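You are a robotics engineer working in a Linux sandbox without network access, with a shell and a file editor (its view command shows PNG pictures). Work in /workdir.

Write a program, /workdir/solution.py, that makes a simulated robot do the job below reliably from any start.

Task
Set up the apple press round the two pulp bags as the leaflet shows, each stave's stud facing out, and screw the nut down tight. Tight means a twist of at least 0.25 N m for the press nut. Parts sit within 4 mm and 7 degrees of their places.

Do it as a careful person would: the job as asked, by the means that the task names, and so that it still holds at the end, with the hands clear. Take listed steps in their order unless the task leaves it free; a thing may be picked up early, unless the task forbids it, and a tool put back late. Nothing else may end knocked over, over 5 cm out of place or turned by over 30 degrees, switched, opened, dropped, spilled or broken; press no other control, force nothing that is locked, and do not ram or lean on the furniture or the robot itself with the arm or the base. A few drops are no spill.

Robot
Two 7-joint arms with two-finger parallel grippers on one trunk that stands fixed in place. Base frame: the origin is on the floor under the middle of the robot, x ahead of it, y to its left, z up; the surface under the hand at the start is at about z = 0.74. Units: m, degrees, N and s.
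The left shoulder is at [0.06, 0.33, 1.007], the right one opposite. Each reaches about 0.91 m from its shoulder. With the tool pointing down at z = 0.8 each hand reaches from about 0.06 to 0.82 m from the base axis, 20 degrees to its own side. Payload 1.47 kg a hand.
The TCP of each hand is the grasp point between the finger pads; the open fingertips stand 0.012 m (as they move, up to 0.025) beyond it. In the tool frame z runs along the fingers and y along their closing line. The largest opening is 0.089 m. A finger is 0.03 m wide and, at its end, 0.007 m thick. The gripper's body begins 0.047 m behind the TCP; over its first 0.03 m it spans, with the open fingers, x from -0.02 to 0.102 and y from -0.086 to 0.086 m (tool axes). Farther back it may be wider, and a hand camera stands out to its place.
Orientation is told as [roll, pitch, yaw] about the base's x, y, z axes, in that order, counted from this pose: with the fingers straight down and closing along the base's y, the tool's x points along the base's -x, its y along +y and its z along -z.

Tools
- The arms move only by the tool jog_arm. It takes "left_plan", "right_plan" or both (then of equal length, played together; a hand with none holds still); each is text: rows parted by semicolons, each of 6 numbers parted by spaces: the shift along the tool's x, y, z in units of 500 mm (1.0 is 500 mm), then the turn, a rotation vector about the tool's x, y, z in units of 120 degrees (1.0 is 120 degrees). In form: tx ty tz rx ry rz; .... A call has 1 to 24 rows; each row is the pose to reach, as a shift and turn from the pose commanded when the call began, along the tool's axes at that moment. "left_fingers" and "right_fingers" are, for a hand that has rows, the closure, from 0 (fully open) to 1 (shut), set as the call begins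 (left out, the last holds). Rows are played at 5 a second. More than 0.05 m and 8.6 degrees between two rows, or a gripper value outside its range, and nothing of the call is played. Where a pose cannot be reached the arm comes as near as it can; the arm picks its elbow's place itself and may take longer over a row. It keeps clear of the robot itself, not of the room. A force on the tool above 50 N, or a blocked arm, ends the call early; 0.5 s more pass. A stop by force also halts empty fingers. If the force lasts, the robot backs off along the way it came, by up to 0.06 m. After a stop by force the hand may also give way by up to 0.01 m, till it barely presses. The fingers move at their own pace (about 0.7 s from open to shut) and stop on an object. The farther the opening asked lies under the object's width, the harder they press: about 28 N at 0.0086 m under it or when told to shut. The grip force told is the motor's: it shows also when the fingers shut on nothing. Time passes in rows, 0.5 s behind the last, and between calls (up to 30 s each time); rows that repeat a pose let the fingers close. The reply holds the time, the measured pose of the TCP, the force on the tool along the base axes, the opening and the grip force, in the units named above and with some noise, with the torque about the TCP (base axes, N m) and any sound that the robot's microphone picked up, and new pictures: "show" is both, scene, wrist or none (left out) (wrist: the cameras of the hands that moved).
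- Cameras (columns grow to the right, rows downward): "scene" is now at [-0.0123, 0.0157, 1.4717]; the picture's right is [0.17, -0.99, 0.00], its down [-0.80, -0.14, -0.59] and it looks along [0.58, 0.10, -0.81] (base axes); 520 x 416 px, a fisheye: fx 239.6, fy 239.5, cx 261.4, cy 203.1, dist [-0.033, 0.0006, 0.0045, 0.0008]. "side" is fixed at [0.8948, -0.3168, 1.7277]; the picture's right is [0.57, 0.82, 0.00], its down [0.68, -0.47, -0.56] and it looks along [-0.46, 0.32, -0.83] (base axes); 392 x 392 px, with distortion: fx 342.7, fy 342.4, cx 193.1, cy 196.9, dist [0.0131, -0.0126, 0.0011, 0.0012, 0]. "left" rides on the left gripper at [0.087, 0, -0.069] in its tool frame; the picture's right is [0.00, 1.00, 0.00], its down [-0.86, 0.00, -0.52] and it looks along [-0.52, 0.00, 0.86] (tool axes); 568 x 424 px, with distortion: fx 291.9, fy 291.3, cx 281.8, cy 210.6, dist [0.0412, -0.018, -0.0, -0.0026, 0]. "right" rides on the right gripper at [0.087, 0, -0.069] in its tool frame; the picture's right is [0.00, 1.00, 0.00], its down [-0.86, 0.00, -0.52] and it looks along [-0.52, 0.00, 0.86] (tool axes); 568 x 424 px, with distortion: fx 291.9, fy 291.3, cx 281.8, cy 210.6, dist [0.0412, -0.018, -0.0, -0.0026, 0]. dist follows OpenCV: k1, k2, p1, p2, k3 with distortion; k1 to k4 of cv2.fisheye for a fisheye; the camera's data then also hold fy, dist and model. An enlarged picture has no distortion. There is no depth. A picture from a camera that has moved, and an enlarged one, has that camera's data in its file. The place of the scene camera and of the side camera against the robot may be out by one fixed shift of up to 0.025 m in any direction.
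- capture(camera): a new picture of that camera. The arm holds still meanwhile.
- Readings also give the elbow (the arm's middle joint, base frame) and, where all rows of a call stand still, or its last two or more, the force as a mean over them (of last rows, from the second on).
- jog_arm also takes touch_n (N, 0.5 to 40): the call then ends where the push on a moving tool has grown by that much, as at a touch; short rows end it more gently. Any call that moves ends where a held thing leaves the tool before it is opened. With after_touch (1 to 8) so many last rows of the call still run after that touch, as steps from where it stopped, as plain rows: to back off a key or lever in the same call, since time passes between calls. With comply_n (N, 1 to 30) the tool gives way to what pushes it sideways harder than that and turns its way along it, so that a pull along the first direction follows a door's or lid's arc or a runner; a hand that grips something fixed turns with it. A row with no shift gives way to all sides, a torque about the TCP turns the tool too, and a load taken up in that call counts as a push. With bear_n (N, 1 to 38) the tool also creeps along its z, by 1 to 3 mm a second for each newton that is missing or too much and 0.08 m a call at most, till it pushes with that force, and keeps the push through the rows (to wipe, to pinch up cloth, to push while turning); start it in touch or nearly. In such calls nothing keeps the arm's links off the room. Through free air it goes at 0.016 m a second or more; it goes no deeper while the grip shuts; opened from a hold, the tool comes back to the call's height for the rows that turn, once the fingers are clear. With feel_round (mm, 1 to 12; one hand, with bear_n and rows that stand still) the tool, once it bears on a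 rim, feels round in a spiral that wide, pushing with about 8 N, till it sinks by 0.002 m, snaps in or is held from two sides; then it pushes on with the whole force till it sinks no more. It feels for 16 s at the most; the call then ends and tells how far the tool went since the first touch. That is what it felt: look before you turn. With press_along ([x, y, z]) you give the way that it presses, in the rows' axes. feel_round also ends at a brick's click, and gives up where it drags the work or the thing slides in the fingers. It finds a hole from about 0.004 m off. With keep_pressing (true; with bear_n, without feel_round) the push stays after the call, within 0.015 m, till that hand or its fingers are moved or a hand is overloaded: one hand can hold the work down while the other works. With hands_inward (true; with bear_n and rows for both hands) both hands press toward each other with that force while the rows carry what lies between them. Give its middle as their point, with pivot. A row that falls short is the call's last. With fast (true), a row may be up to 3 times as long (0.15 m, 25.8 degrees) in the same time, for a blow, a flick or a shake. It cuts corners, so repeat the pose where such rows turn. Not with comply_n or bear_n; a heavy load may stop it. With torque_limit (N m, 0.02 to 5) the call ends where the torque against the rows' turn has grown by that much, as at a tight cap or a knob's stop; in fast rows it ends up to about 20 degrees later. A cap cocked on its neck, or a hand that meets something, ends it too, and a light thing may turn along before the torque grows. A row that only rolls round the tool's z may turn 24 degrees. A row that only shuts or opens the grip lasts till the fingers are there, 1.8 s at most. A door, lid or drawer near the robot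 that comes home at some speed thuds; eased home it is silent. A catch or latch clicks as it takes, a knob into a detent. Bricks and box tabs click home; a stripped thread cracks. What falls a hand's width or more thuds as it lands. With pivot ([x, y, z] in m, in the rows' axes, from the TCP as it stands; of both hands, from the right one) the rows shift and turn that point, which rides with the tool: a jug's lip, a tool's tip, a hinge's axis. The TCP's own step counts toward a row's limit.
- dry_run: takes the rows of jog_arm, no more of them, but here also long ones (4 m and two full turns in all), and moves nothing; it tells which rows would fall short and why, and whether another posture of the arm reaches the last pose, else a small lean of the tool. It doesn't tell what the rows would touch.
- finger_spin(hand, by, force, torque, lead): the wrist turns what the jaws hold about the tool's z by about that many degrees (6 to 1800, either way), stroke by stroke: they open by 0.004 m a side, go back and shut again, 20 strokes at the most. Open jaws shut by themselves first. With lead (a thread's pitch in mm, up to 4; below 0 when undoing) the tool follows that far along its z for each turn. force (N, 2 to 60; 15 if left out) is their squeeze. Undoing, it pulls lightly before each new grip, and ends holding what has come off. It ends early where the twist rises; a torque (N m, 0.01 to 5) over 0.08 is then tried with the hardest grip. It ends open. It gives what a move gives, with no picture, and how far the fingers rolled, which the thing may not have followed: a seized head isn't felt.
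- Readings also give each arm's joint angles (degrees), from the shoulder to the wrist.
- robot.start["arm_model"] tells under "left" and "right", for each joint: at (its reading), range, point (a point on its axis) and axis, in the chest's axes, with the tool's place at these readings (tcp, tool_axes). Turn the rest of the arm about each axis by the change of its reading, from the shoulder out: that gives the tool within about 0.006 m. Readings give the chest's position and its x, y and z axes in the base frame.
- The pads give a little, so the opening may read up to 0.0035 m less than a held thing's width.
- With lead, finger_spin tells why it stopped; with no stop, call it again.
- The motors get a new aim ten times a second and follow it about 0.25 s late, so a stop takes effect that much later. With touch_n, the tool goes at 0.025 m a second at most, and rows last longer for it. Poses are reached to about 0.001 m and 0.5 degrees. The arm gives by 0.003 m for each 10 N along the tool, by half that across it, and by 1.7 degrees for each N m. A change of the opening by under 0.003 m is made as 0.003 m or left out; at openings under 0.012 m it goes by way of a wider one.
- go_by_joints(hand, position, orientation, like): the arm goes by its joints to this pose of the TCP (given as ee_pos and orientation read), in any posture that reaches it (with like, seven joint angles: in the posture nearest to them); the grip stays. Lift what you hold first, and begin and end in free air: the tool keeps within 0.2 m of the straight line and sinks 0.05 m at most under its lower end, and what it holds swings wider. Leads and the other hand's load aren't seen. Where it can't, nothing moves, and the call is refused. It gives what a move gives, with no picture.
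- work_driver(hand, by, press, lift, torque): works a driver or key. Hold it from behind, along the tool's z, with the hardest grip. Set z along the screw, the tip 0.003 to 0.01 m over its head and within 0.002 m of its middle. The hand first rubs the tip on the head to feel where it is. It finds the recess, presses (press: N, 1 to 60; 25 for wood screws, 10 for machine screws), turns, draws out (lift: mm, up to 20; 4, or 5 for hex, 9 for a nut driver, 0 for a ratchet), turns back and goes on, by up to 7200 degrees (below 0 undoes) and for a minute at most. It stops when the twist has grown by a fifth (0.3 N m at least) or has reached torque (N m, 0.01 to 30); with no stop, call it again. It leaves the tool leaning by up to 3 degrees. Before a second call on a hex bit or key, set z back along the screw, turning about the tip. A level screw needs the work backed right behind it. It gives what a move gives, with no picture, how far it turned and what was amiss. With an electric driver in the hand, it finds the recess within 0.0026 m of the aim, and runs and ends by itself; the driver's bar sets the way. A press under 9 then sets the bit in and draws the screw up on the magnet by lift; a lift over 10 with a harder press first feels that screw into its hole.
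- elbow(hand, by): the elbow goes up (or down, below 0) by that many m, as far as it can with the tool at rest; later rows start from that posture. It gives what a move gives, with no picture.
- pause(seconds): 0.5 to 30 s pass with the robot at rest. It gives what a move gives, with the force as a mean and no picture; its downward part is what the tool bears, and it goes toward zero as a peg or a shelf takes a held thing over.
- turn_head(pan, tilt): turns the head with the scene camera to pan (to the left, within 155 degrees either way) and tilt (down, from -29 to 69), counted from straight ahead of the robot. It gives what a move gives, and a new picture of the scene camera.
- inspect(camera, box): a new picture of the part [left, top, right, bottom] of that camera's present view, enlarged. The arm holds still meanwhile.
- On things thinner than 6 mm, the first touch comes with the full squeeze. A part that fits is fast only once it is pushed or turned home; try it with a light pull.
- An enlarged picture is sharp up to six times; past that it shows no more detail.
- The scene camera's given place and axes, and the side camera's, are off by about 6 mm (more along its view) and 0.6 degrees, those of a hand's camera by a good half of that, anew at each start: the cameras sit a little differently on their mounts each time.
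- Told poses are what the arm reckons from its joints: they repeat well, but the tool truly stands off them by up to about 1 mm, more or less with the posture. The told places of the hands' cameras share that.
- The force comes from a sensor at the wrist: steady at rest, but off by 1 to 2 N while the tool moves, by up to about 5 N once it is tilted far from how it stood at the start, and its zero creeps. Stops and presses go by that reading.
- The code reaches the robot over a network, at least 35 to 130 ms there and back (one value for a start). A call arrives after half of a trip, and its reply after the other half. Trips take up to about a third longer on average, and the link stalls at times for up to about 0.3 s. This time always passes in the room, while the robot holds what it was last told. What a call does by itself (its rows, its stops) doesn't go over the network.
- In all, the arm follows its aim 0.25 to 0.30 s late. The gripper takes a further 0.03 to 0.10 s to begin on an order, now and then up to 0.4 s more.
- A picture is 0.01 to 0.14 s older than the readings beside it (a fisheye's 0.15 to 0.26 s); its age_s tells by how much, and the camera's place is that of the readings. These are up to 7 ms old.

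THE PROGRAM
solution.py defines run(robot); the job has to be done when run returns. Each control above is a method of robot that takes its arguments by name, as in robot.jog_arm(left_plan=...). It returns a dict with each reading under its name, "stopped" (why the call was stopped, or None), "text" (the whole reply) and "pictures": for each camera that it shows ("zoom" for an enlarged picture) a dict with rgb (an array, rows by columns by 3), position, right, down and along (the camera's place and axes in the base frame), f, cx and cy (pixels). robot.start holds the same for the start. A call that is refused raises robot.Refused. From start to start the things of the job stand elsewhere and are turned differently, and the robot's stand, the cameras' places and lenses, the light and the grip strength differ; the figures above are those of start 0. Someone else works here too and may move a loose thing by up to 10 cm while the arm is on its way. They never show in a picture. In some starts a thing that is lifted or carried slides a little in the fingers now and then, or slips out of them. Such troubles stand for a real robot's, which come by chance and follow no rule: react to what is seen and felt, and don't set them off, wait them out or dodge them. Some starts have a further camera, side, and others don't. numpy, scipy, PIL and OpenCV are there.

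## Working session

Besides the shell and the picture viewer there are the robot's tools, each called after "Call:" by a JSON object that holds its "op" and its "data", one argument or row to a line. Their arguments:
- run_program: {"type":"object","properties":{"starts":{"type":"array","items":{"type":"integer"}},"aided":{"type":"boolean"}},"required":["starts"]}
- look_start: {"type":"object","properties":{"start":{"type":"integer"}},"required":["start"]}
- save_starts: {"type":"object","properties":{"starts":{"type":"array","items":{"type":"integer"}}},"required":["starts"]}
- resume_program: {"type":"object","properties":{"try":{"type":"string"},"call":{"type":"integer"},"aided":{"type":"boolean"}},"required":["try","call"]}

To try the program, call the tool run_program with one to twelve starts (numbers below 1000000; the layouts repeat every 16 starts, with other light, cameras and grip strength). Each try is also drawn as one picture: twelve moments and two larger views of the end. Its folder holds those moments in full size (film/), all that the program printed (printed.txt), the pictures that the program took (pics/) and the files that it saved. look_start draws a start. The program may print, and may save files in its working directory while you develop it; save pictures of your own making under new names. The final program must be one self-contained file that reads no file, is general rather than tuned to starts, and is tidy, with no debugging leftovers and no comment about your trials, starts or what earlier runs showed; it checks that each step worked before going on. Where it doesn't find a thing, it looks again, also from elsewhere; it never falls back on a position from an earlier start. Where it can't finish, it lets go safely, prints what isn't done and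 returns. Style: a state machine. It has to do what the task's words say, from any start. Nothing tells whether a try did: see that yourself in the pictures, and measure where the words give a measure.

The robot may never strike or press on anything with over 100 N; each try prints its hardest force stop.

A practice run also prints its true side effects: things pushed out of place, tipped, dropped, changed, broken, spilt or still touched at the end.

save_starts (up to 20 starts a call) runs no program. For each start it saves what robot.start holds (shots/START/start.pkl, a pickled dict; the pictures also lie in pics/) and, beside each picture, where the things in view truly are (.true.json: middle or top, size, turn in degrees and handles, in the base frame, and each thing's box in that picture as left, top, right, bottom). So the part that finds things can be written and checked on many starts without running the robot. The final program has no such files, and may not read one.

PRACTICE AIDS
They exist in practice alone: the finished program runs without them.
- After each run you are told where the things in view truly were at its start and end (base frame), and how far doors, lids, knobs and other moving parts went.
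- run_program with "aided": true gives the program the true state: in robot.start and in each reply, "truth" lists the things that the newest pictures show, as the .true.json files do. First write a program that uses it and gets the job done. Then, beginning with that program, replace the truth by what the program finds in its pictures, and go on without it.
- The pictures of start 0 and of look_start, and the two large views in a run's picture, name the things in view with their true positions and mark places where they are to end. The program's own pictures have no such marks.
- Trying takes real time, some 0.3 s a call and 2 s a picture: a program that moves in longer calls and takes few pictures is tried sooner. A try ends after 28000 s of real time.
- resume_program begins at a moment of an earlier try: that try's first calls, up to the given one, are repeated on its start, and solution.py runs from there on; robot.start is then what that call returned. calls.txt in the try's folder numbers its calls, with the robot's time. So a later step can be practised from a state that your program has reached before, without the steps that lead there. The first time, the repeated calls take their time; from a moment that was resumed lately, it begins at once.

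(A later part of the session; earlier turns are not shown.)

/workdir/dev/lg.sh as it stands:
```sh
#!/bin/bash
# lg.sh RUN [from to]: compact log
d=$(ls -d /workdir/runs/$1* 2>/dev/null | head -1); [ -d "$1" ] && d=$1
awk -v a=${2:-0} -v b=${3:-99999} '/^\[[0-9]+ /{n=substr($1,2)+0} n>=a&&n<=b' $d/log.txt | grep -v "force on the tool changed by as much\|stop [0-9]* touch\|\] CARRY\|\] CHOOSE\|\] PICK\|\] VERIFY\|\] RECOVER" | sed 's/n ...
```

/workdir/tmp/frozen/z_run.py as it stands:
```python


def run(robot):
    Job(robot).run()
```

Call:
{"op": "run_program", "data": {
  "starts": [222,213,224,225,227,228,232,233,238,239],
  "aided": true
}}

```text
start 222: the program ran to its end; ended at 1106 s after 565 calls; force stops 0; side effects: none; picture: runs/037_start222/film.png
truly, at the start (base frame, m): pulp bag middle [0.37, 0.276, 0.784], turned 90.0 degrees; half plate middle [0.334, 0.468, 0.761], turned 163.0 degrees; pulp bag middle [0.37, 0.194, 0.784], turned -90.0 degrees; half plate middle [0.386, -0.415, 0.761], turned 126.0 degrees; stave middle [0.276, 0.187, 0.746], turned 168.0 degrees; stave middle [0.457, 0.327, 0.746], turned -5.0 degrees; stave middle [0.57, 0.471, 0.746], turned -2.0 degrees; stave middle [0.659, 0.341, 0.748], turned -118.0 degrees; stave middle [0.501, 0.462, 0.746], turned -29.0 degrees; stave middle [0.505, -0.135, 0.746], turned 115.0 degrees; stave middle [0.251, -0.229, 0.746], turned -175.0 degrees; stave middle [0.586, -0.09, 0.746], turned 170.0 degrees; stave middle [0.617, -0.359, 0.746], turned -124.0 degrees; stave middle [0.55, -0.438, 0.746], turned 123.0 degrees; press hoop middle [0.385, -0.235, 0.748], turned 0.0 degrees; bridge block middle [0.286, 0.021, 0.752], turned 53.0 degrees
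truly, at the end (base frame, m): pulp bag middle [0.486, 0.031, 0.816], turned 90.0 degrees; half plate middle [0.485, -0.031, 0.877], turned -90.0 degrees; pulp bag middle [0.486, -0.029, 0.816], turned -90.0 degrees; half plate middle [0.486, 0.031, 0.877], turned 90.0 degrees; stave middle [0.547, -0.02, 0.832], turned 72.0 degrees; stave middle [0.524, -0.053, 0.832], turned 36.0 degrees; stave middle [0.446, 0.053, 0.832], turned -144.0 degrees; stave middle [0.422, 0.02, 0.832], turned -108.0 degrees; stave middle [0.523, 0.053, 0.832], turned 144.0 degrees; stave middle [0.423, -0.021, 0.832], turned -72.0 degrees; stave middle [0.447, -0.054, 0.832], turned -36.0 degrees; stave middle [0.486, -0.066, 0.832], turned 0.0 degrees; stave middle [0.547, 0.02, 0.832], turned 108.0 degrees; stave middle [0.484, 0.065, 0.832], turned -180.0 degrees; press hoop middle [0.485, -0.001, 0.87], turned 90.0 degrees; bridge block middle [0.484, 0.0, 0.91], turned 90.0 degrees
PICK: the right hand missed the stave
The press is set up and the nut is tight.

start 213: the program ran to its end; ended at 1331 s after 696 calls; force stops 0; side effects: none; picture: runs/037_start213/film.png
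truly, at the start (base frame, m): pulp bag middle [0.37, 0.376, 0.784], turned 90.0 degrees; half plate middle [0.351, 0.566, 0.761], turned -85.0 degrees; pulp bag middle [0.37, 0.294, 0.784], turned -90.0 degrees; half plate middle [0.382, -0.378, 0.761], turned 162.0 degrees; stave middle [0.475, 0.46, 0.746], turned 153.0 degrees; stave middle [0.48, 0.396, 0.747], turned 154.0 degrees; stave middle [0.608, 0.453, 0.746], turned 168.0 degrees; stave middle [0.569, 0.228, 0.746], turned 154.0 degrees; stave middle [0.292, 0.514, 0.746], turned -111.0 degrees; stave middle [0.491, -0.363, 0.746], turned 1.0 degrees; stave middle [0.319, 0.059, 0.746], turned -82.0 degrees; stave middle [0.308, 0.004, 0.796], turned -59.0 degrees; stave middle [0.374, -0.272, 0.746], turned -91.0 degrees; stave middle [0.632, -0.052, 0.746], turned -107.0 degrees; press hoop middle [0.402, -0.138, 0.748], turned -89.0 degrees; bridge block middle [0.265, 0.174, 0.752], turned 96.0 degrees
truly, at the end (base frame, m): pulp bag middle [0.486, 0.13, 0.816], turned 91.0 degrees; half plate middle [0.485, 0.131, 0.877], turned 90.0 degrees; pulp bag middle [0.486, 0.069, 0.816], turned -91.0 degrees; half plate middle [0.485, 0.069, 0.877], turned -90.0 degrees; stave middle [0.486, 0.035, 0.832], turned 0.0 degrees; stave middle [0.446, 0.048, 0.832], turned -36.0 degrees; stave middle [0.524, 0.153, 0.832], turned 144.0 degrees; stave middle [0.524, 0.047, 0.832], turned 35.0 degrees; stave middle [0.423, 0.12, 0.832], turned -107.0 degrees; stave middle [0.447, 0.153, 0.832], turned -144.0 degrees; stave middle [0.423, 0.08, 0.832], turned -72.0 degrees; stave middle [0.547, 0.12, 0.832], turned 108.0 degrees; stave middle [0.485, 0.166, 0.832], turned -180.0 degrees; stave middle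 [0.548, 0.08, 0.832], turned 72.0 degrees; press hoop middle [0.486, 0.101, 0.87], turned -90.0 degrees; bridge block middle [0.485, 0.099, 0.91], turned 90.0 degrees
LOOK: the bag is not where it was
CHOOSE: no stave is in sight
CHOOSE: no stave is in sight
INSPECT: the stud was not on the side that was looked at
INSPECT: the stud was not on the side that was looked at
INSPECT: the stud was not on the side that was looked at
The press is set up and the nut is tight.

start 224: the program ran to its end; ended at 1155 s after 593 calls; force stops 0; side effects: none; picture: runs/037_start224/film.png
truly, at the start (base frame, m): pulp bag middle [0.353, 0.3, 0.784], turned 92.0 degrees; half plate middle [0.303, 0.459, 0.761], turned -116.0 degrees; pulp bag middle [0.356, 0.218, 0.784], turned -88.0 degrees; half plate middle [0.607, -0.177, 0.761], turned 3.0 degrees; stave middle [0.501, 0.514, 0.746], turned 130.0 degrees; stave middle [0.471, 0.278, 0.746], turned -21.0 degrees; stave middle [0.389, 0.399, 0.746], turned 171.0 degrees; stave middle [0.333, 0.376, 0.75], turned -13.0 degrees; stave middle [0.629, 0.167, 0.746], turned 159.0 degrees; stave middle [0.596, -0.288, 0.746], turned 174.0 degrees; stave middle [0.437, -0.445, 0.746], turned 49.0 degrees; stave middle [0.382, -0.443, 0.746], turned 45.0 degrees; stave middle [0.441, -0.192, 0.759], turned 76.0 degrees; stave middle [0.426, -0.374, 0.748], turned 80.0 degrees; press hoop middle [0.397, -0.186, 0.748], turned 85.0 degrees; bridge block middle [0.269, 0.107, 0.752], turned -85.0 degrees
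truly, at the end (base frame, m): pulp bag middle [0.486, 0.079, 0.816], turned 91.0 degrees; half plate middle [0.485, 0.018, 0.877], turned -90.0 degrees; pulp bag middle [0.486, 0.02, 0.816], turned -91.0 degrees; half plate middle [0.486, 0.083, 0.877], turned 89.0 degrees; stave middle [0.524, 0.102, 0.832], turned 144.0 degrees; stave middle [0.423, 0.071, 0.832], turned -108.0 degrees; stave middle [0.484, -0.016, 0.832], turned 0.0 degrees; stave middle [0.446, -0.003, 0.832], turned -36.0 degrees; stave middle [0.485, 0.116, 0.832], turned 180.0 degrees; stave middle [0.547, 0.071, 0.832], turned 108.0 degrees; stave middle [0.524, -0.003, 0.832], turned 36.0 degrees; stave middle [0.548, 0.03, 0.832], turned 72.0 degrees; stave middle [0.447, 0.103, 0.832], turned -144.0 degrees; stave middle [0.423, 0.03, 0.832], turned -72.0 degrees; press hoop middle [0.486, 0.05, 0.87], turned 90.0 degrees; bridge block middle [0.486, 0.049, 0.91], turned -90.0 degrees
The press is set up and the nut is tight.

start 225: the program ran to its end; ended at 1458 s after 666 calls; force stops 0; side effects: none; picture: runs/037_start225/film.png
truly, at the start (base frame, m): pulp bag middle [0.412, 0.179, 0.784], turned 91.0 degrees; half plate middle [0.463, 0.322, 0.761], turned 53.0 degrees; pulp bag middle [0.413, 0.097, 0.784], turned -89.0 degrees; half plate middle [0.343, -0.463, 0.761], turned 67.0 degrees; stave middle [0.651, 0.045, 0.746], turned 136.0 degrees; stave middle [0.321, 0.063, 0.752], turned -47.0 degrees; stave middle [0.671, 0.148, 0.746], turned -69.0 degrees; stave middle [0.402, 0.034, 0.746], turned 88.0 degrees; stave middle [0.631, 0.307, 0.748], turned 39.0 degrees; stave middle [0.457, -0.481, 0.746], turned 123.0 degrees; stave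 middle [0.68, -0.289, 0.746], turned -162.0 degrees; stave middle [0.657, -0.462, 0.746], turned -155.0 degrees; stave middle [0.674, -0.382, 0.796], turned 135.0 degrees; stave middle [0.599, -0.524, 0.746], turned 99.0 degrees; press hoop middle [0.435, -0.335, 0.748], turned 0.0 degrees; bridge block middle [0.325, -0.027, 0.752], turned 95.0 degrees
truly, at the end (base frame, m): pulp bag middle [0.535, -0.07, 0.816], turned 90.0 degrees; half plate middle [0.536, -0.132, 0.877], turned -90.0 degrees; pulp bag middle [0.535, -0.132, 0.816], turned -89.0 degrees; half plate middle [0.535, -0.069, 0.877], turned 90.0 degrees; stave middle [0.535, -0.035, 0.832], turned 180.0 degrees; stave middle [0.496, -0.153, 0.832], turned -36.0 degrees; stave middle [0.597, -0.08, 0.832], turned 107.0 degrees; stave middle [0.597, -0.12, 0.832], turned 72.0 degrees; stave middle [0.535, -0.166, 0.832], turned 0.0 degrees; stave middle [0.496, -0.047, 0.832], turned -144.0 degrees; stave middle [0.473, -0.079, 0.832], turned -108.0 degrees; stave middle [0.473, -0.121, 0.832], turned -72.0 degrees; stave middle [0.573, -0.047, 0.832], turned 144.0 degrees; stave middle [0.573, -0.154, 0.832], turned 36.0 degrees; press hoop middle [0.535, -0.1, 0.87], turned 90.0 degrees; bridge block middle [0.536, -0.1, 0.91], turned 90.0 degrees
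HAND_OVER: the stave cannot be made out in the right hand
HAND_OVER: the stave cannot be made out in the right hand
HAND_OVER: the stave cannot be made out in the right hand
HAND_OVER: the stave cannot be made out in the right hand
HAND_OVER: the stave cannot be made out in the right hand
PICK: the right hand missed the half plate
The press is set up and the nut is tight.

start 227: the program ran to its end; ended at 1107 s after 576 calls; force stops 0; side effects: none; picture: runs/037_start227/film.png
truly, at the start (base frame, m): pulp bag middle [0.35, 0.174, 0.784], turned 77.0 degrees; half plate middle [0.558, 0.367, 0.761], turned 157.0 degrees; pulp bag middle [0.332, 0.094, 0.784], turned -103.0 degrees; half plate middle [0.445, -0.603, 0.761], turned -49.0 degrees; stave middle [0.496, 0.115, 0.748], turned 144.0 degrees; stave middle [0.597, 0.097, 0.748], turned 160.0 degrees; stave middle [0.465, 0.393, 0.746], turned 156.0 degrees; stave middle [0.643, 0.106, 0.747], turned -29.0 degrees; stave middle [0.458, 0.208, 0.748], turned 78.0 degrees; stave middle [0.568, -0.501, 0.746], turned -63.0 degrees; stave middle [0.23, -0.284, 0.742], turned -70.0 degrees; stave middle [0.448, -0.442, 0.746], turned 176.0 degrees; stave middle [0.346, -0.566, 0.746], turned -4.0 degrees; stave middle [0.599, -0.39, 0.746], turned 176.0 degrees; press hoop middle [0.361, -0.334, 0.748], turned 8.0 degrees; bridge block middle [0.261, -0.025, 0.752], turned -90.0 degrees
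truly, at the end (base frame, m): pulp bag middle [0.484, -0.07, 0.816], turned 93.0 degrees; half plate middle [0.486, -0.069, 0.877], turned 90.0 degrees; pulp bag middle [0.484, -0.13, 0.816], turned -87.0 degrees; half plate middle [0.485, -0.132, 0.877], turned -90.0 degrees; stave middle [0.484, -0.165, 0.832], turned 0.0 degrees; stave middle [0.547, -0.121, 0.832], turned 72.0 degrees; stave middle [0.547, -0.08, 0.832], turned 108.0 degrees; stave middle [0.523, -0.153, 0.832], turned 36.0 degrees; stave middle [0.523, -0.047, 0.832], turned 144.0 degrees; stave middle [0.422, -0.12, 0.832], turned -72.0 degrees; stave middle [0.423, -0.08, 0.832], turned -108.0 degrees; stave middle [0.447, -0.047, 0.832], turned -144.0 degrees; stave middle [0.446, -0.153, 0.832], turned -36.0 degrees; stave middle [0.485, -0.034, 0.832], turned -180.0 degrees; press hoop middle [0.484, -0.1, 0.87], turned 90.0 degrees; bridge block middle [0.485, -0.1, 0.91], turned -90.0 degrees
The press is set up and the nut is tight.

start 228: the program ran to its end; ended at 1084 s after 564 calls; force stops 0; side effects: none; picture: runs/037_start228/film.png
truly, at the start (base frame, m): pulp bag middle [0.352, 0.297, 0.784], turned 85.0 degrees; half plate middle [0.305, 0.436, 0.761], turned 65.0 degrees; pulp bag middle [0.345, 0.216, 0.784], turned -95.0 degrees; half plate middle [0.33, -0.469, 0.761], turned -78.0 degrees; stave middle [0.428, 0.372, 0.749], turned 12.0 degrees; stave middle [0.601, 0.168, 0.746], turned -33.0 degrees; stave middle [0.599, 0.227, 0.747], turned -33.0 degrees; stave middle [0.473, 0.421, 0.746], turned -9.0 degrees; stave middle [0.614, 0.393, 0.753], turned 74.0 degrees; stave middle [0.46, -0.467, 0.746], turned -35.0 degrees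; stave middle [0.615, -0.453, 0.746], turned 150.0 degrees; stave middle [0.65, -0.19, 0.748], turned 157.0 degrees; stave middle [0.456, -0.365, 0.746], turned -134.0 degrees; stave middle [0.676, -0.3, 0.746], turned 20.0 degrees; press hoop middle [0.365, -0.257, 0.748], turned -13.0 degrees; bridge block middle [0.255, 0.098, 0.752], turned 76.0 degrees
truly, at the end (base frame, m): pulp bag middle [0.487, 0.031, 0.816], turned 91.0 degrees; half plate middle [0.486, -0.032, 0.877], turned -90.0 degrees; pulp bag middle [0.485, -0.03, 0.816], turned -91.0 degrees; half plate middle [0.485, 0.032, 0.877], turned 90.0 degrees; stave middle [0.447, -0.053, 0.832], turned -36.0 degrees; stave middle [0.547, -0.021, 0.832], turned 72.0 degrees; stave middle [0.523, -0.054, 0.832], turned 36.0 degrees; stave middle [0.447, 0.053, 0.832], turned -144.0 degrees; stave middle [0.523, 0.053, 0.832], turned 144.0 degrees; stave middle [0.485, 0.066, 0.832], turned 180.0 degrees; stave middle [0.422, -0.02, 0.832], turned -72.0 degrees; stave middle [0.485, -0.066, 0.832], turned 0.0 degrees; stave middle [0.423, 0.021, 0.832], turned -109.0 degrees; stave middle [0.547, 0.021, 0.832], turned 108.0 degrees; press hoop middle [0.485, 0.0, 0.87], turned 90.0 degrees; bridge block middle [0.486, 0.0, 0.91], turned 90.0 degrees
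PICK: the left hand missed the nut
The press is set up and the nut is tight.

start 232: the program ran to its end; ended at 1114 s after 560 calls; force stops 0; side effects: none; picture: runs/037_start232/film.png
truly, at the start (base frame, m): pulp bag middle [0.42, 0.226, 0.784], turned 90.0 degrees; half plate middle [0.465, 0.405, 0.761], turned 131.0 degrees; pulp bag middle [0.42, 0.144, 0.784], turned -90.0 degrees; half plate middle [0.426, -0.529, 0.761], turned 175.0 degrees; stave middle [0.618, 0.376, 0.746], turned 67.0 degrees; stave middle [0.361, 0.373, 0.746], turned 33.0 degrees; stave middle [0.336, 0.243, 0.751], turned 17.0 degrees; stave middle [0.394, 0.082, 0.746], turned -100.0 degrees; stave middle [0.361, 0.295, 0.751], turned 45.0 degrees; stave middle [0.617, -0.447, 0.764], turned -104.0 degrees; stave middle [0.555, -0.523, 0.746], turned 8.0 degrees; stave middle [0.641, -0.207, 0.746], turned 36.0 degrees; stave middle [0.443, -0.386, 0.748], turned 63.0 degrees; stave middle [0.724, -0.416, 0.746], turned 142.0 degrees; press hoop middle [0.401, -0.264, 0.748], turned 3.0 degrees; bridge block middle [0.345, 0.01, 0.752], turned -90.0 degrees
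truly, at the end (base frame, m): pulp bag middle [0.536, -0.02, 0.816], turned 90.0 degrees; half plate middle [0.536, -0.019, 0.877], turned 90.0 degrees; pulp bag middle [0.534, -0.08, 0.816], turned -90.0 degrees; half plate middle [0.535, -0.081, 0.877], turned -90.0 degrees; stave middle [0.574, -0.103, 0.832], turned 36.0 degrees; stave middle [0.597, -0.03, 0.832], turned 108.0 degrees; stave middle [0.472, -0.07, 0.832], turned -72.0 degrees; stave middle [0.597, -0.07, 0.832], turned 72.0 degrees; stave middle [0.535, -0.116, 0.832], turned 0.0 degrees; stave middle [0.473, -0.029, 0.832], turned -108.0 degrees; stave middle [0.534, 0.015, 0.832], turned -180.0 degrees; stave middle [0.496, -0.103, 0.832], turned -36.0 degrees; stave middle [0.573, 0.003, 0.832], turned 144.0 degrees; stave middle [0.496, 0.003, 0.832], turned -144.0 degrees; press hoop middle [0.535, -0.051, 0.87], turned 90.0 degrees; bridge block middle [0.535, -0.05, 0.91], turned -90.0 degrees
The press is set up and the nut is tight.

start 233: the program ran to its end; ended at 1395 s after 671 calls; force stops 0; side effects: none; picture: runs/037_start233/film.png
truly, at the start (base frame, m): pulp bag middle [0.43, 0.265, 0.784], turned 94.0 degrees; half plate middle [0.448, 0.443, 0.761], turned -4.0 degrees; pulp bag middle [0.436, 0.184, 0.784], turned -86.0 degrees; half plate middle [0.392, -0.563, 0.761], turned -49.0 degrees; stave middle [0.648, 0.366, 0.746], turned 81.0 degrees; stave middle [0.668, 0.32, 0.747], turned -82.0 degrees; stave middle [0.319, 0.129, 0.746], turned 176.0 degrees; stave middle [0.382, 0.394, 0.746], turned -118.0 degrees; stave middle [0.531, 0.09, 0.746], turned -5.0 degrees; stave middle [0.308, -0.106, 0.752], turned 65.0 degrees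; stave middle [0.308, -0.261, 0.752], turned -83.0 degrees; stave middle [0.657, -0.402, 0.749], turned 76.0 degrees; stave middle [0.425, -0.438, 0.746], turned -80.0 degrees; stave middle [0.553, -0.511, 0.746], turned 144.0 degrees; press hoop middle [0.429, -0.277, 0.748], turned 9.0 degrees; bridge block middle [0.34, 0.053, 0.752], turned -176.0 degrees
truly, at the end (base frame, m): pulp bag middle [0.536, -0.021, 0.816], turned 91.0 degrees; half plate middle [0.535, -0.082, 0.877], turned -90.0 degrees; pulp bag middle [0.534, -0.08, 0.816], turned -89.0 degrees; half plate middle [0.536, -0.018, 0.877], turned 90.0 degrees; stave middle [0.496, -0.103, 0.832], turned -36.0 degrees; stave middle [0.536, -0.116, 0.832], turned 0.0 degrees; stave middle [0.597, -0.03, 0.832], turned 108.0 degrees; stave middle [0.597, -0.071, 0.832], turned 72.0 degrees; stave middle [0.573, -0.104, 0.832], turned 36.0 degrees; stave middle [0.473, -0.03, 0.832], turned -108.0 degrees; stave middle [0.573, 0.003, 0.832], turned 144.0 degrees; stave middle [0.496, 0.003, 0.832], turned -144.0 degrees; stave middle [0.535, 0.015, 0.832], turned 180.0 degrees; stave middle [0.473, -0.07, 0.832], turned -72.0 degrees; press hoop middle [0.535, -0.05, 0.87], turned 90.0 degrees; bridge block middle [0.534, -0.05, 0.91], turned 90.0 degrees
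LOOK: the bag is not where it was
HAND_OVER: the stave cannot be made out in the right hand
HAND_OVER: the stave cannot be made out in the right hand
CHOOSE: no washer is in sight
The press is set up and the nut is tight.

start 238: the program ran to its end; ended at 2050 s after 1066 calls; force stops 0; side effects: press stave is still touched; picture: runs/037_start238/film.png
truly, at the start (base frame, m): pulp bag middle [0.37, 0.276, 0.784], turned 90.0 degrees; half plate middle [0.334, 0.468, 0.761], turned 163.0 degrees; pulp bag middle [0.37, 0.194, 0.784], turned -90.0 degrees; half plate middle [0.386, -0.415, 0.761], turned 126.0 degrees; stave middle [0.276, 0.187, 0.746], turned 168.0 degrees; stave middle [0.457, 0.327, 0.746], turned -5.0 degrees; stave middle [0.57, 0.471, 0.746], turned -2.0 degrees; stave middle [0.659, 0.341, 0.748], turned -118.0 degrees; stave middle [0.501, 0.462, 0.746], turned -29.0 degrees; stave middle [0.505, -0.135, 0.746], turned 115.0 degrees; stave middle [0.251, -0.229, 0.746], turned -175.0 degrees; stave middle [0.586, -0.09, 0.746], turned 170.0 degrees; stave middle [0.617, -0.359, 0.746], turned -124.0 degrees; stave middle [0.55, -0.438, 0.746], turned 123.0 degrees; press hoop middle [0.385, -0.235, 0.748], turned 0.0 degrees; bridge block middle [0.286, 0.021, 0.752], turned 53.0 degrees
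truly, at the end (base frame, m): pulp bag middle [0.486, 0.03, 0.816], turned 90.0 degrees; half plate middle [0.334, 0.468, 0.761], turned 163.0 degrees; pulp bag middle [0.486, -0.03, 0.816], turned -91.0 degrees; half plate middle [0.386, -0.415, 0.761], turned 126.0 degrees; stave middle [0.147, 0.123, 0.076], turned 116.0 degrees; stave middle [0.423, 0.02, 0.832], turned -108.0 degrees; stave middle [0.485, 0.065, 0.832], turned 180.0 degrees; stave middle [0.447, -0.053, 0.832], turned -36.0 degrees; stave middle [0.523, 0.053, 0.832], turned 144.0 degrees; stave middle [0.423, -0.02, 0.832], turned -72.0 degrees; stave middle [0.523, -0.053, 0.832], turned 35.0 degrees; stave middle [0.485, -0.065, 0.832], turned 0.0 degrees; stave middle [0.547, 0.02, 0.832], turned 108.0 degrees; stave middle [0.447, 0.053, 0.832], turned -144.0 degrees; press hoop middle [0.385, -0.235, 0.748], turned 0.0 degrees; bridge block middle [0.286, 0.021, 0.752], turned 53.0 degrees
LOOK: the stave is not where it was
PICK: the stave left the right hand
CHOOSE: no stave is in sight
CHOOSE: no stave is in sight
CHOOSE: no stave is in sight
CHOOSE: no stave is in sight
CHOOSE: no stave is in sight
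CHOOSE: no stave is in sight
CHOOSE: no stave is in sight
CHOOSE: no stave is in sight
CHOOSE: no stave is in sight
CHOOSE: no stave is in sight
CHOOSE: no stave is in sight
CHOOSE: no stave is in sight
CHOOSE: no stave is in sight
CHOOSE: no stave is in sight
CHOOSE: no stave is in sight
CHOOSE: no stave is in sight
CHOOSE: no stave is in sight
CHOOSE: no stave is in sight
Not done: 1 x stave not set, 1 x hoop not set, 2 x half plate not set, 1 x bridge not set, 1 x washer not set, 1 x nut not set, nut not tight.

start 239: the program ran to its end; ended at 1141 s after 560 calls; force stops 0; side effects: none; picture: runs/037_start239/film.png
truly, at the start (base frame, m): pulp bag middle [0.472, 0.213, 0.784], turned 85.0 degrees; half plate middle [0.508, 0.381, 0.761], turned 12.0 degrees; pulp bag middle [0.465, 0.132, 0.784], turned -95.0 degrees; half plate middle [0.456, -0.541, 0.761], turned -144.0 degrees; stave middle [0.367, 0.16, 0.749], turned -162.0 degrees; stave middle [0.631, 0.342, 0.746], turned -125.0 degrees; stave middle [0.413, 0.337, 0.746], turned 148.0 degrees; stave middle [0.34, 0.103, 0.745], turned 58.0 degrees; stave middle [0.715, -0.139, 0.746], turned -12.0 degrees; stave middle [0.425, -0.187, 0.746], turned 155.0 degrees; stave middle [0.54, -0.478, 0.746], turned -39.0 degrees; stave middle [0.544, -0.4, 0.748], turned 106.0 degrees; stave middle [0.689, -0.413, 0.748], turned 16.0 degrees; stave middle [0.595, -0.368, 0.796], turned -20.0 degrees; press hoop middle [0.442, -0.328, 0.748], turned -24.0 degrees; bridge block middle [0.378, 0.005, 0.752], turned -95.0 degrees
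truly, at the end (base frame, m): pulp bag middle [0.584, -0.02, 0.816], turned 90.0 degrees; half plate middle [0.585, -0.083, 0.877], turned -90.0 degrees; pulp bag middle [0.584, -0.082, 0.816], turned -90.0 degrees; half plate middle [0.586, -0.018, 0.877], turned 90.0 degrees; stave middle [0.647, -0.07, 0.832], turned 72.0 degrees; stave middle [0.523, -0.031, 0.832], turned -108.0 degrees; stave middle [0.584, 0.015, 0.832], turned 180.0 degrees; stave middle [0.546, -0.103, 0.832], turned -36.0 degrees; stave middle [0.523, -0.071, 0.832], turned -72.0 degrees; stave middle [0.547, 0.003, 0.832], turned -145.0 degrees; stave middle [0.647, -0.031, 0.832], turned 108.0 degrees; stave middle [0.585, -0.116, 0.832], turned 0.0 degrees; stave middle [0.624, -0.103, 0.832], turned 37.0 degrees; stave middle [0.624, 0.002, 0.832], turned 144.0 degrees; press hoop middle [0.585, -0.051, 0.87], turned 89.0 degrees; bridge block middle [0.585, -0.051, 0.91], turned -90.0 degrees
The press is set up and the nut is tight.
```

```bash
cd /workdir; ls -d runs/037* | xargs -n1 basename >> tmp/runs.txt; cat > dev/sb.sh <<'EOF'
#!/bin/bash
# sb.sh RUN [before after]: log round each setback
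W=${W:-150} /workdir/dev/lg.sh $1 | grep -B${2:-4} -A${3:-2} SETBACK | head -n ${N:-40}
EOF
chmod +x dev/sb.sh; N=22 dev/sb.sh 037_start238 7 3; echo; dev/sb.sh 037_start222 4 5; echo; dev/sb.sh 037_start228 4 5; python3 dev/drops.py 037; grep -h "leans\|nut at" runs/037*/log.txt | cut -c1-80 | awk '/nut/{printf "%s %s; ",$3,$4} /leans/{gsub(/[][]/," ");m=0;for(i=2;i<=11;i++){v=$i<0?-$i:$i;if(v>m)m=v};printf "L%.1f ",m}'
```

```text
 load stave q 0.874 n 115.0 [-0.2 -0.6 -1. 0.6 0. 0.1]
 press press base q 0.871 n 268.0 [0.1 0.3 -0.2 0. 0. -0. ]
[240 t=495,107] SEAT 
 feel True [-1.9 -0.5 -4.3 0.1 0.2 -0. ] [0.4 -0.3 0.4 0.02 -0.05 -0.01]
 seated stave True q 0.862 n 108.0 [1.3 0.7 0.2 0.6 -0.2 0.2]
[245 t=503,109] LOOK Pick l stave at [656 341 747] tip [-24 0 -4] z [-0.17 -0.32 -0.93] o0.039 way 2
 refit stave False q 0.655 c 0.915 n 121.0 [-0. -0. -1.5 0.2 -0.1 0. ]
 SETBACK the stave is not where it was
[250 t=512,110] SURVEY 
 found press:1 leafl:1 rack:2 bag:2 tray:1 bridg:1 hoop:1 washe:1 nut:1 half :2 stave:10 
[257 t=519,113] LOOK Pick l stave at [658 342 749] tip [22 0 -4] z [-0.03 -0.04 -1. ] o0.039 way 2
--
 seated stave True q 0.87 n 108.0 [0.4 0.2 0.8 0.5 0. -0.4]
[342 t=690,144] LOOK Pick r stave at [276 188 748] tip [-20 0 -34] z [-0.03 0.08 -1. ] o0.039 way 2
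 stud False flip 0 [nan nan 0.02 -0.02]
 refit stave True q 0.889 c 0.996 n 92.0 [0.4 0.2 -0. 0.1 -0.1 -0. ]
 ease [0.4 0.5 -0.2 -0. -0.1 0.4] [0.2 0.1 0.3]
 grip 29.9 [0. 0.3 0.5] [-0.7 -0.1 -0.8]
 stop 349 stopped in row 8 (right hand): the held thing left the tool; the commanded pose is now the measured one
 SETBACK the stave left the right hand
 SOUND 350 ['heard: thud']
[350 t=706,145] SURVEY 

 refit stave True q 0.847 c 0.996 n 102.0 [-0.4 0. -0.3 -0.1 -0.1 -0.1]
 ease [0.7 -0.1 -0.4 -0.2 -0.1 0.1] [-0.1 0. 0. ]
 stop 319 stopped in row 1 (right hand): the held thing left the tool; the commanded pose is now the measured one
 grip 38.8 [-0.2 0. 0. ] [-0.3 0.1 0.1]
 SETBACK the right hand missed the stave
[322 t=649,130] SURVEY 
 refit stave False q 0.218 c 0.164 n 372.0 [-3. -0.6 -2.6 -6.1 -0.8 -5.2]
 found press:1 leafl:1 rack:2 bag:2 tray:1 bridg:1 hoop:1 washe:1 nut:1 half :2 stave:10 
[331 t=662,133] LOOK Pick l stave at [306 184 746] tip [-26 0 -48] z [0.01 0.54 -0.84] o0.039 way 2
 stud False flip 0 [nan nan 0.05 -0.02]

[460 t=882,144] LOOK Pick l nut at [287 -103 752] tip [0 0 29] z [-0. -0. -1.] o0.039 way 2
 refit nut True q 0.761 c 0.997 n 80.0 [-1.3 0.3 0.7 0. -0. -0.6]
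 ease [0.5 0.1 0.2 0.1 -0.3 -0.4] [0.2 0.2 1. ]
 grip 38.9 [0.1 0.2 1.1] [-0.4 -0.1 0.4]
 SETBACK the left hand missed the nut
[470 t=896,144] SURVEY 
 refit nut False q 0.01 n 249.0 [0.1 0.2 -0. -0. 0. 0. ]
 found press:1 leafl:1 rack:2 bag:2 tray:1 bridg:1 hoop:1 washe:1 nut:1 half :2 stave:10 
[479 t=910,145] LOOK Pick r nut at [292 -49 752] tip [0 0 29] z [0. 0. -1.] o0.039 way 2
 refit nut True q 0.752 c 0.997 n 83.0 [-0.5 -0.1 0.5 0.1 -0. 0. ]
037_start238 stave PICK jog_arm call 349 grip 348 dt 2.1 from [-215.  153.   28.] via [-215.  153.   28.] to [-215.  153.  148.] stopped in row 8 (right hand):
L0.8 L1.7 cpu=225] LOOK; cpu=225] LINE_UP; 189.699 True; L1.3 L1.0 cpu=155] LOOK; cpu=155] LINE_UP; 190.229 True; L1.7 L1.3 cpu=139] LOOK; cpu=139] LINE_UP; 191.26 True; L1.6 L1.5 L1.7 cpu=468] LOOK; cpu=468] LINE_UP; 191.452 True; L1.6 L1.1 cpu=130] LOOK; cpu=131] LINE_UP; 189.983 True; L1.0 L0.9 cpu=144] LOOK; cpu=145] LOOK; cpu=145] LINE_UP; 192.599 True; L1.1 L0.7 cpu=134] LOOK; cpu=134] LINE_UP; 190.037 True; L0.8 L0.7 cpu=251] LOOK; cpu=252] LINE_UP; 191.454 True; L0.9 L0.9 cpu=208] LOOK; cpu=208] LINE_UP; 192.751 True; 
```

```bash
cd /workdir; N=60 dev/sb.sh 037_start213 2 3 | cut -c1-135; echo; N=24 dev/sb.sh 037_start225 5 2 | cut -c1-135
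```

```text
[45 t=64,59] LOOK Pick l bag at [370 377 784] tip [30 -28 80] z [-0.17 0. -0.98] o0.05 way 2
 refit bag False q 0.534 c 0.741 n 99.0 [-0.4 -1.1 0.2 0. 0.1 -0.5]
 SETBACK the bag is not where it was
[49 t=98,59] SURVEY 
 refit half plate False q 0.642 c 0.885 n 417.0 [0.1 -0.4 -0.3 -0. -0.1 -0.2]
 refit stave False q 0.708 c 0.917 n 362.0 [0.4 0.5 -0.2 -0.1 0.4 4.3]
--
 feel True [-3. 0.3 -4.1 -0. 0. 0.1] [-0.4 -0.4 0.2 0.08 0. 0.02]
 seated stave True q 0.87 n 79.0 [0.7 -0.2 0.2 -0.5 -0. -0.1]
 SETBACK no stave is in sight
[327 t=647,151] SURVEY 
 REFUSED go_by_joints it found no way there; nothing moved
 REFUSED go_by_joints it found no way there; nothing moved
 found press:1 leafl:1 rack:2 bag:2 tray:1 bridg:1 hoop:1 washe:1 nut:1 half :2 stave:9 MISSING stave
 SETBACK no stave is in sight
[372 t=736,175] SURVEY 
 REFUSED go_by_joints it found no way there; nothing moved
 REFUSED go_by_joints it found no way there; nothing moved
--
 load stave q 0.903 n 116.0 [0.3 0.8 -1.6 -0.1 0. 0.4]
 stud False flip 0 [0.84 0.4 nan nan]
 SETBACK the stud was not on the side that was looked at
[441 t=871,206] INSPECT 
 load stave q 0.904 n 115.0 [0.1 -0. 0.5 -0.1 0.1 0.1]
 stud False flip 0 [0.84 0.38 nan nan]
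 SETBACK the stud was not on the side that was looked at
[446 t=879,207] INSPECT 
 load stave q 0.907 n 116.0 [0. 0. -0.2 -0.1 0.1 -0.1]
 stud False flip 0 [0.84 0.42 nan nan]
 SETBACK the stud was not on the side that was looked at
[450 t=886,207] SET_DOWN 
 feel True [-41.3 0.2 -109.7 0. 0.1 -0.2] [1.1 0.4 0.4 -0.05 0.21 0.02]
[457 t=905,211] SURVEY 

[292 t=617,161] HAND_OVER HandOver r stave at [403 36 867] tip [448 -292 972] z [-0.49 -0.02 -0.87]
 load stave q 0.796 n 75.0 [5.9 -4.1 -1.6 2.2 0.6 10.8]
 stud False flip 180 [nan 0.19 0.06 0.22]
[297 t=630,179] HAND_OVER HandOver r stave at [438 -289 945] tip [441 -312 971] z [-0.11 0.82 -0.56]
 load stave setback q 0.588 n 87.0 [2.5 -1.2 -3.5 3.8 -0.7 18.3]
 SETBACK the stave cannot be made out in the right hand
[304 t=661,197] HAND_OVER HandOver r stave at [435 -291 952] tip [426 -315 966] z [0.34 0.88 -0.34]
 load stave q 0.614 n 76.0 [-2. 1. -1.8 2.8 -0.1 0.1]
 stud False flip 180 [nan 0.28 0.01 -0.01]
[310 t=686,206] HAND_OVER HandOver r stave at [435 -291 950] tip [410 70 956] z [0.7 0.62 -0.34]
 load stave setback q 0.441 n 81.0 [3.2 -0.8 0.5 2.4 0. 10.1]
 SETBACK the stave cannot be made out in the right hand
[317 t=708,217] HAND_OVER HandOver r stave at [434 89 951] tip [411 71 963] z [0.64 0.57 -0.52]
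 load stave setback q 0.432 n 81.0 [3.2 0.3 1. 3.6 -0.1 10.9]
 SETBACK the stave cannot be made out in the right hand
[322 t=725,226] HAND_OVER HandOver r stave at [434 89 951] tip [425 72 977] z [0.18 0.44 -0.88]
 load stave setback q 0.485 n 113.0 [-9.4 -0. -5.2 0.1 0.2 -0.6]
 SETBACK the stave cannot be made out in the right hand
[327 t=744,235] HAND_OVER HandOver r stave at [435 89 953] tip [432 71 977] z [-0.07 0.52 -0.85]
 load stave setback q 0.492 n 108.0 [1.8 -0.3 -0.6 -1. 0.3 -6.6]
 SETBACK the stave cannot be made out in the right hand
[332 t=761,235] SET_DOWN 
 feel True [-8.5 8.2 -35. 0. -0.1 0.2] [-0.1 1.1 0.3 -0.18 0. 0.06]
--
```

```bash
cd /workdir; N=60 dev/sb.sh 037_start233 3 3 | cut -c1-135 | tail -n 32; grep -h "found" runs/037*/log.txt | grep MISSING | cut -c90-
```

```text
 seated bag True q 0.599 n 81.0 [-0.4 -1.5 -0.6 1.5 0.5 0.9]
[60 t=125,52] LOOK Pick l bag at [435 183 783] tip [30 -28 80] z [0.17 0.01 -0.98] o0.05 way 2
 refit bag False q 0.532 c 0.903 n 53.0 [-0.1 1. 0.2 -0. -0. 0.5]
 SETBACK the bag is not where it was
[63 t=130,52] SURVEY 
 refit stave False q 0.731 c 0.922 n 378.0 [-1.1 0.2 0.5 0.4 -1.1 0.8]
 refit bag False q 0.567 c 0.822 n 193.0 [-0.1 -0.3 -0.2 0. -0. 0.5]
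--
 grip 29.9 [-0.4 0.5 0. ] [0.4 0.2 -0.4]
[117 t=249,89] HAND_OVER HandOver r stave at [425 -438 866] tip [444 -255 954] z [-0.46 0.78 -0.42]
 load stave setback q 0.46 n 92.0 [-1.5 -0.8 -2.2 0.4 2.2 -4.8]
 SETBACK the stave cannot be made out in the right hand
[122 t=263,95] HAND_OVER HandOver r stave at [433 -237 949] tip [444 -256 953] z [-0.5 0.78 -0.36]
 load stave setback q 0.513 n 91.0 [-1.8 0.7 -0.2 0.2 2.9 -3.9]
 SETBACK the stave cannot be made out in the right hand
[127 t=280,101] HAND_OVER HandOver r stave at [434 -237 949] tip [451 -249 953] z [-0.83 0.43 -0.36]
 load stave q 0.631 n 106.0 [7. 0.3 -8.6 3.1 3.2 3.4]
 stud False flip 180 [nan -0.1 0.02 0. ]
--
[525 t=1130,245] SEAT 
 feel True [0.3 0.2 -4.6 0.1 -0. 0.1] [0.1 0.1 0.3 0.04 0. 0.01]
 seated bridge True q 0.889 n 115.0 [0.2 0.4 0. -0.1 -0.2 -0.2]
 SETBACK no washer is in sight
[531 t=1140,245] SURVEY 
 found press:1 leafl:1 rack:2 bag:2 tray:1 bridg:1 hoop:1 washe:1 nut:1 half :2 stave:10 
[571 t=1194,251] LOOK Pick r washer at [318 -122 744] tip [0 0 26] z [0. 0. -1.] o0.045 way 2
 MISSING stave
 MISSING stave
 MISSING stave
0 MISSING washer
0 MISSING washer
 MISSING stave
 MISSING stave
 MISSING stave
 MISSING stave
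 MISSING stave
 MISSING stave
 MISSING stave
 MISSING stave
 MISSING stave
 MISSING stave
 MISSING stave
 MISSING stave
 MISSING stave
 MISSING stave
 MISSING stave
 MISSING stave
 MISSING stave
 MISSING stave
 MISSING stave
```

```bash
cd /workdir; ls; wc -l src/*; ls runs 2>/dev/null | tail -15; cat dev/ed.py; cat dev/build.py
```

```text
dev
exp
pics
runs
shots
solution.py
src
start0
tmp
   215 src/a_geometry.py
   136 src/b_models.py
   253 src/c_views.py
   146 src/d_search.py
   141 src/e_kinds.py
   237 src/f_bench.py
   494 src/g_arms.py
   253 src/h_plans.py
   522 src/i_job.py
     4 src/z_run.py
  2401 total
034_start223
034_start226
034_start230
035_start223
036_start223
037_start213
037_start222
037_start224
037_start225
037_start227
037_start228
037_start232
037_start233
037_start238
037_start239
def sub(f,a,b,n=1):
    s=open(f).read(); assert s.count(a)==n,(f,a,s.count(a)); open(f,'w').write(s.replace(a,b))
def between(f,a,b,new):
    s=open(f).read(); i=s.index(a); j=s.index(b,i); open(f,'w').write(s[:i]+new+s[j:])
GEO,MOD,VIEW,SEARCH,K,B,A,P,J=['/workdir/src/'+n+'.py' for n in 'a_geometry b_models c_views d_search e_kinds f_bench g_arms h_plans i_job'.split()]
D,M='/workdir/dev/dev_run.py','/workdir/dev/mock.py'
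"""build.py [final] [exp.py] [resume=RUN:CALL[:state]]: joins src parts into solution.py"""
import sys,glob,pickle,base64
parts=sorted(glob.glob('/workdir/src/[a-y]_*.py'))
parts+=['/workdir/src/z_run.py'] if 'final' in sys.argv else ['/workdir/dev/dev_run.py']+[a for a in sys.argv[1:] if a.endswith('.py')]
s=''.join(open(f).read() for f in parts)
for a in sys.argv[1:]:
    if a.startswith('resume='):
        run,n,*name=a[7:].split(':')
        snaps=pickle.load(open(glob.glob(f'/workdir/runs/{run}*/trace.pkl')[0],'rb'))['snaps']
        snap=[x for x in snaps if x[0]==int(n)]
        snap=([x for x in snap if name and x[1]==name[0]] or snap)[0]
        snap=(snap[0],name[0] if name else snap[1],snap[2]); print('resume at',snap[:2])
        s=s.replace('RESUME = None','RESUME = %r'%base64.b85encode(pickle.dumps(snap)))
compile(s,'solution.py','exec')
open('/workdir/solution.py','w').write(s); print(len(s.splitlines()),'lines')
```

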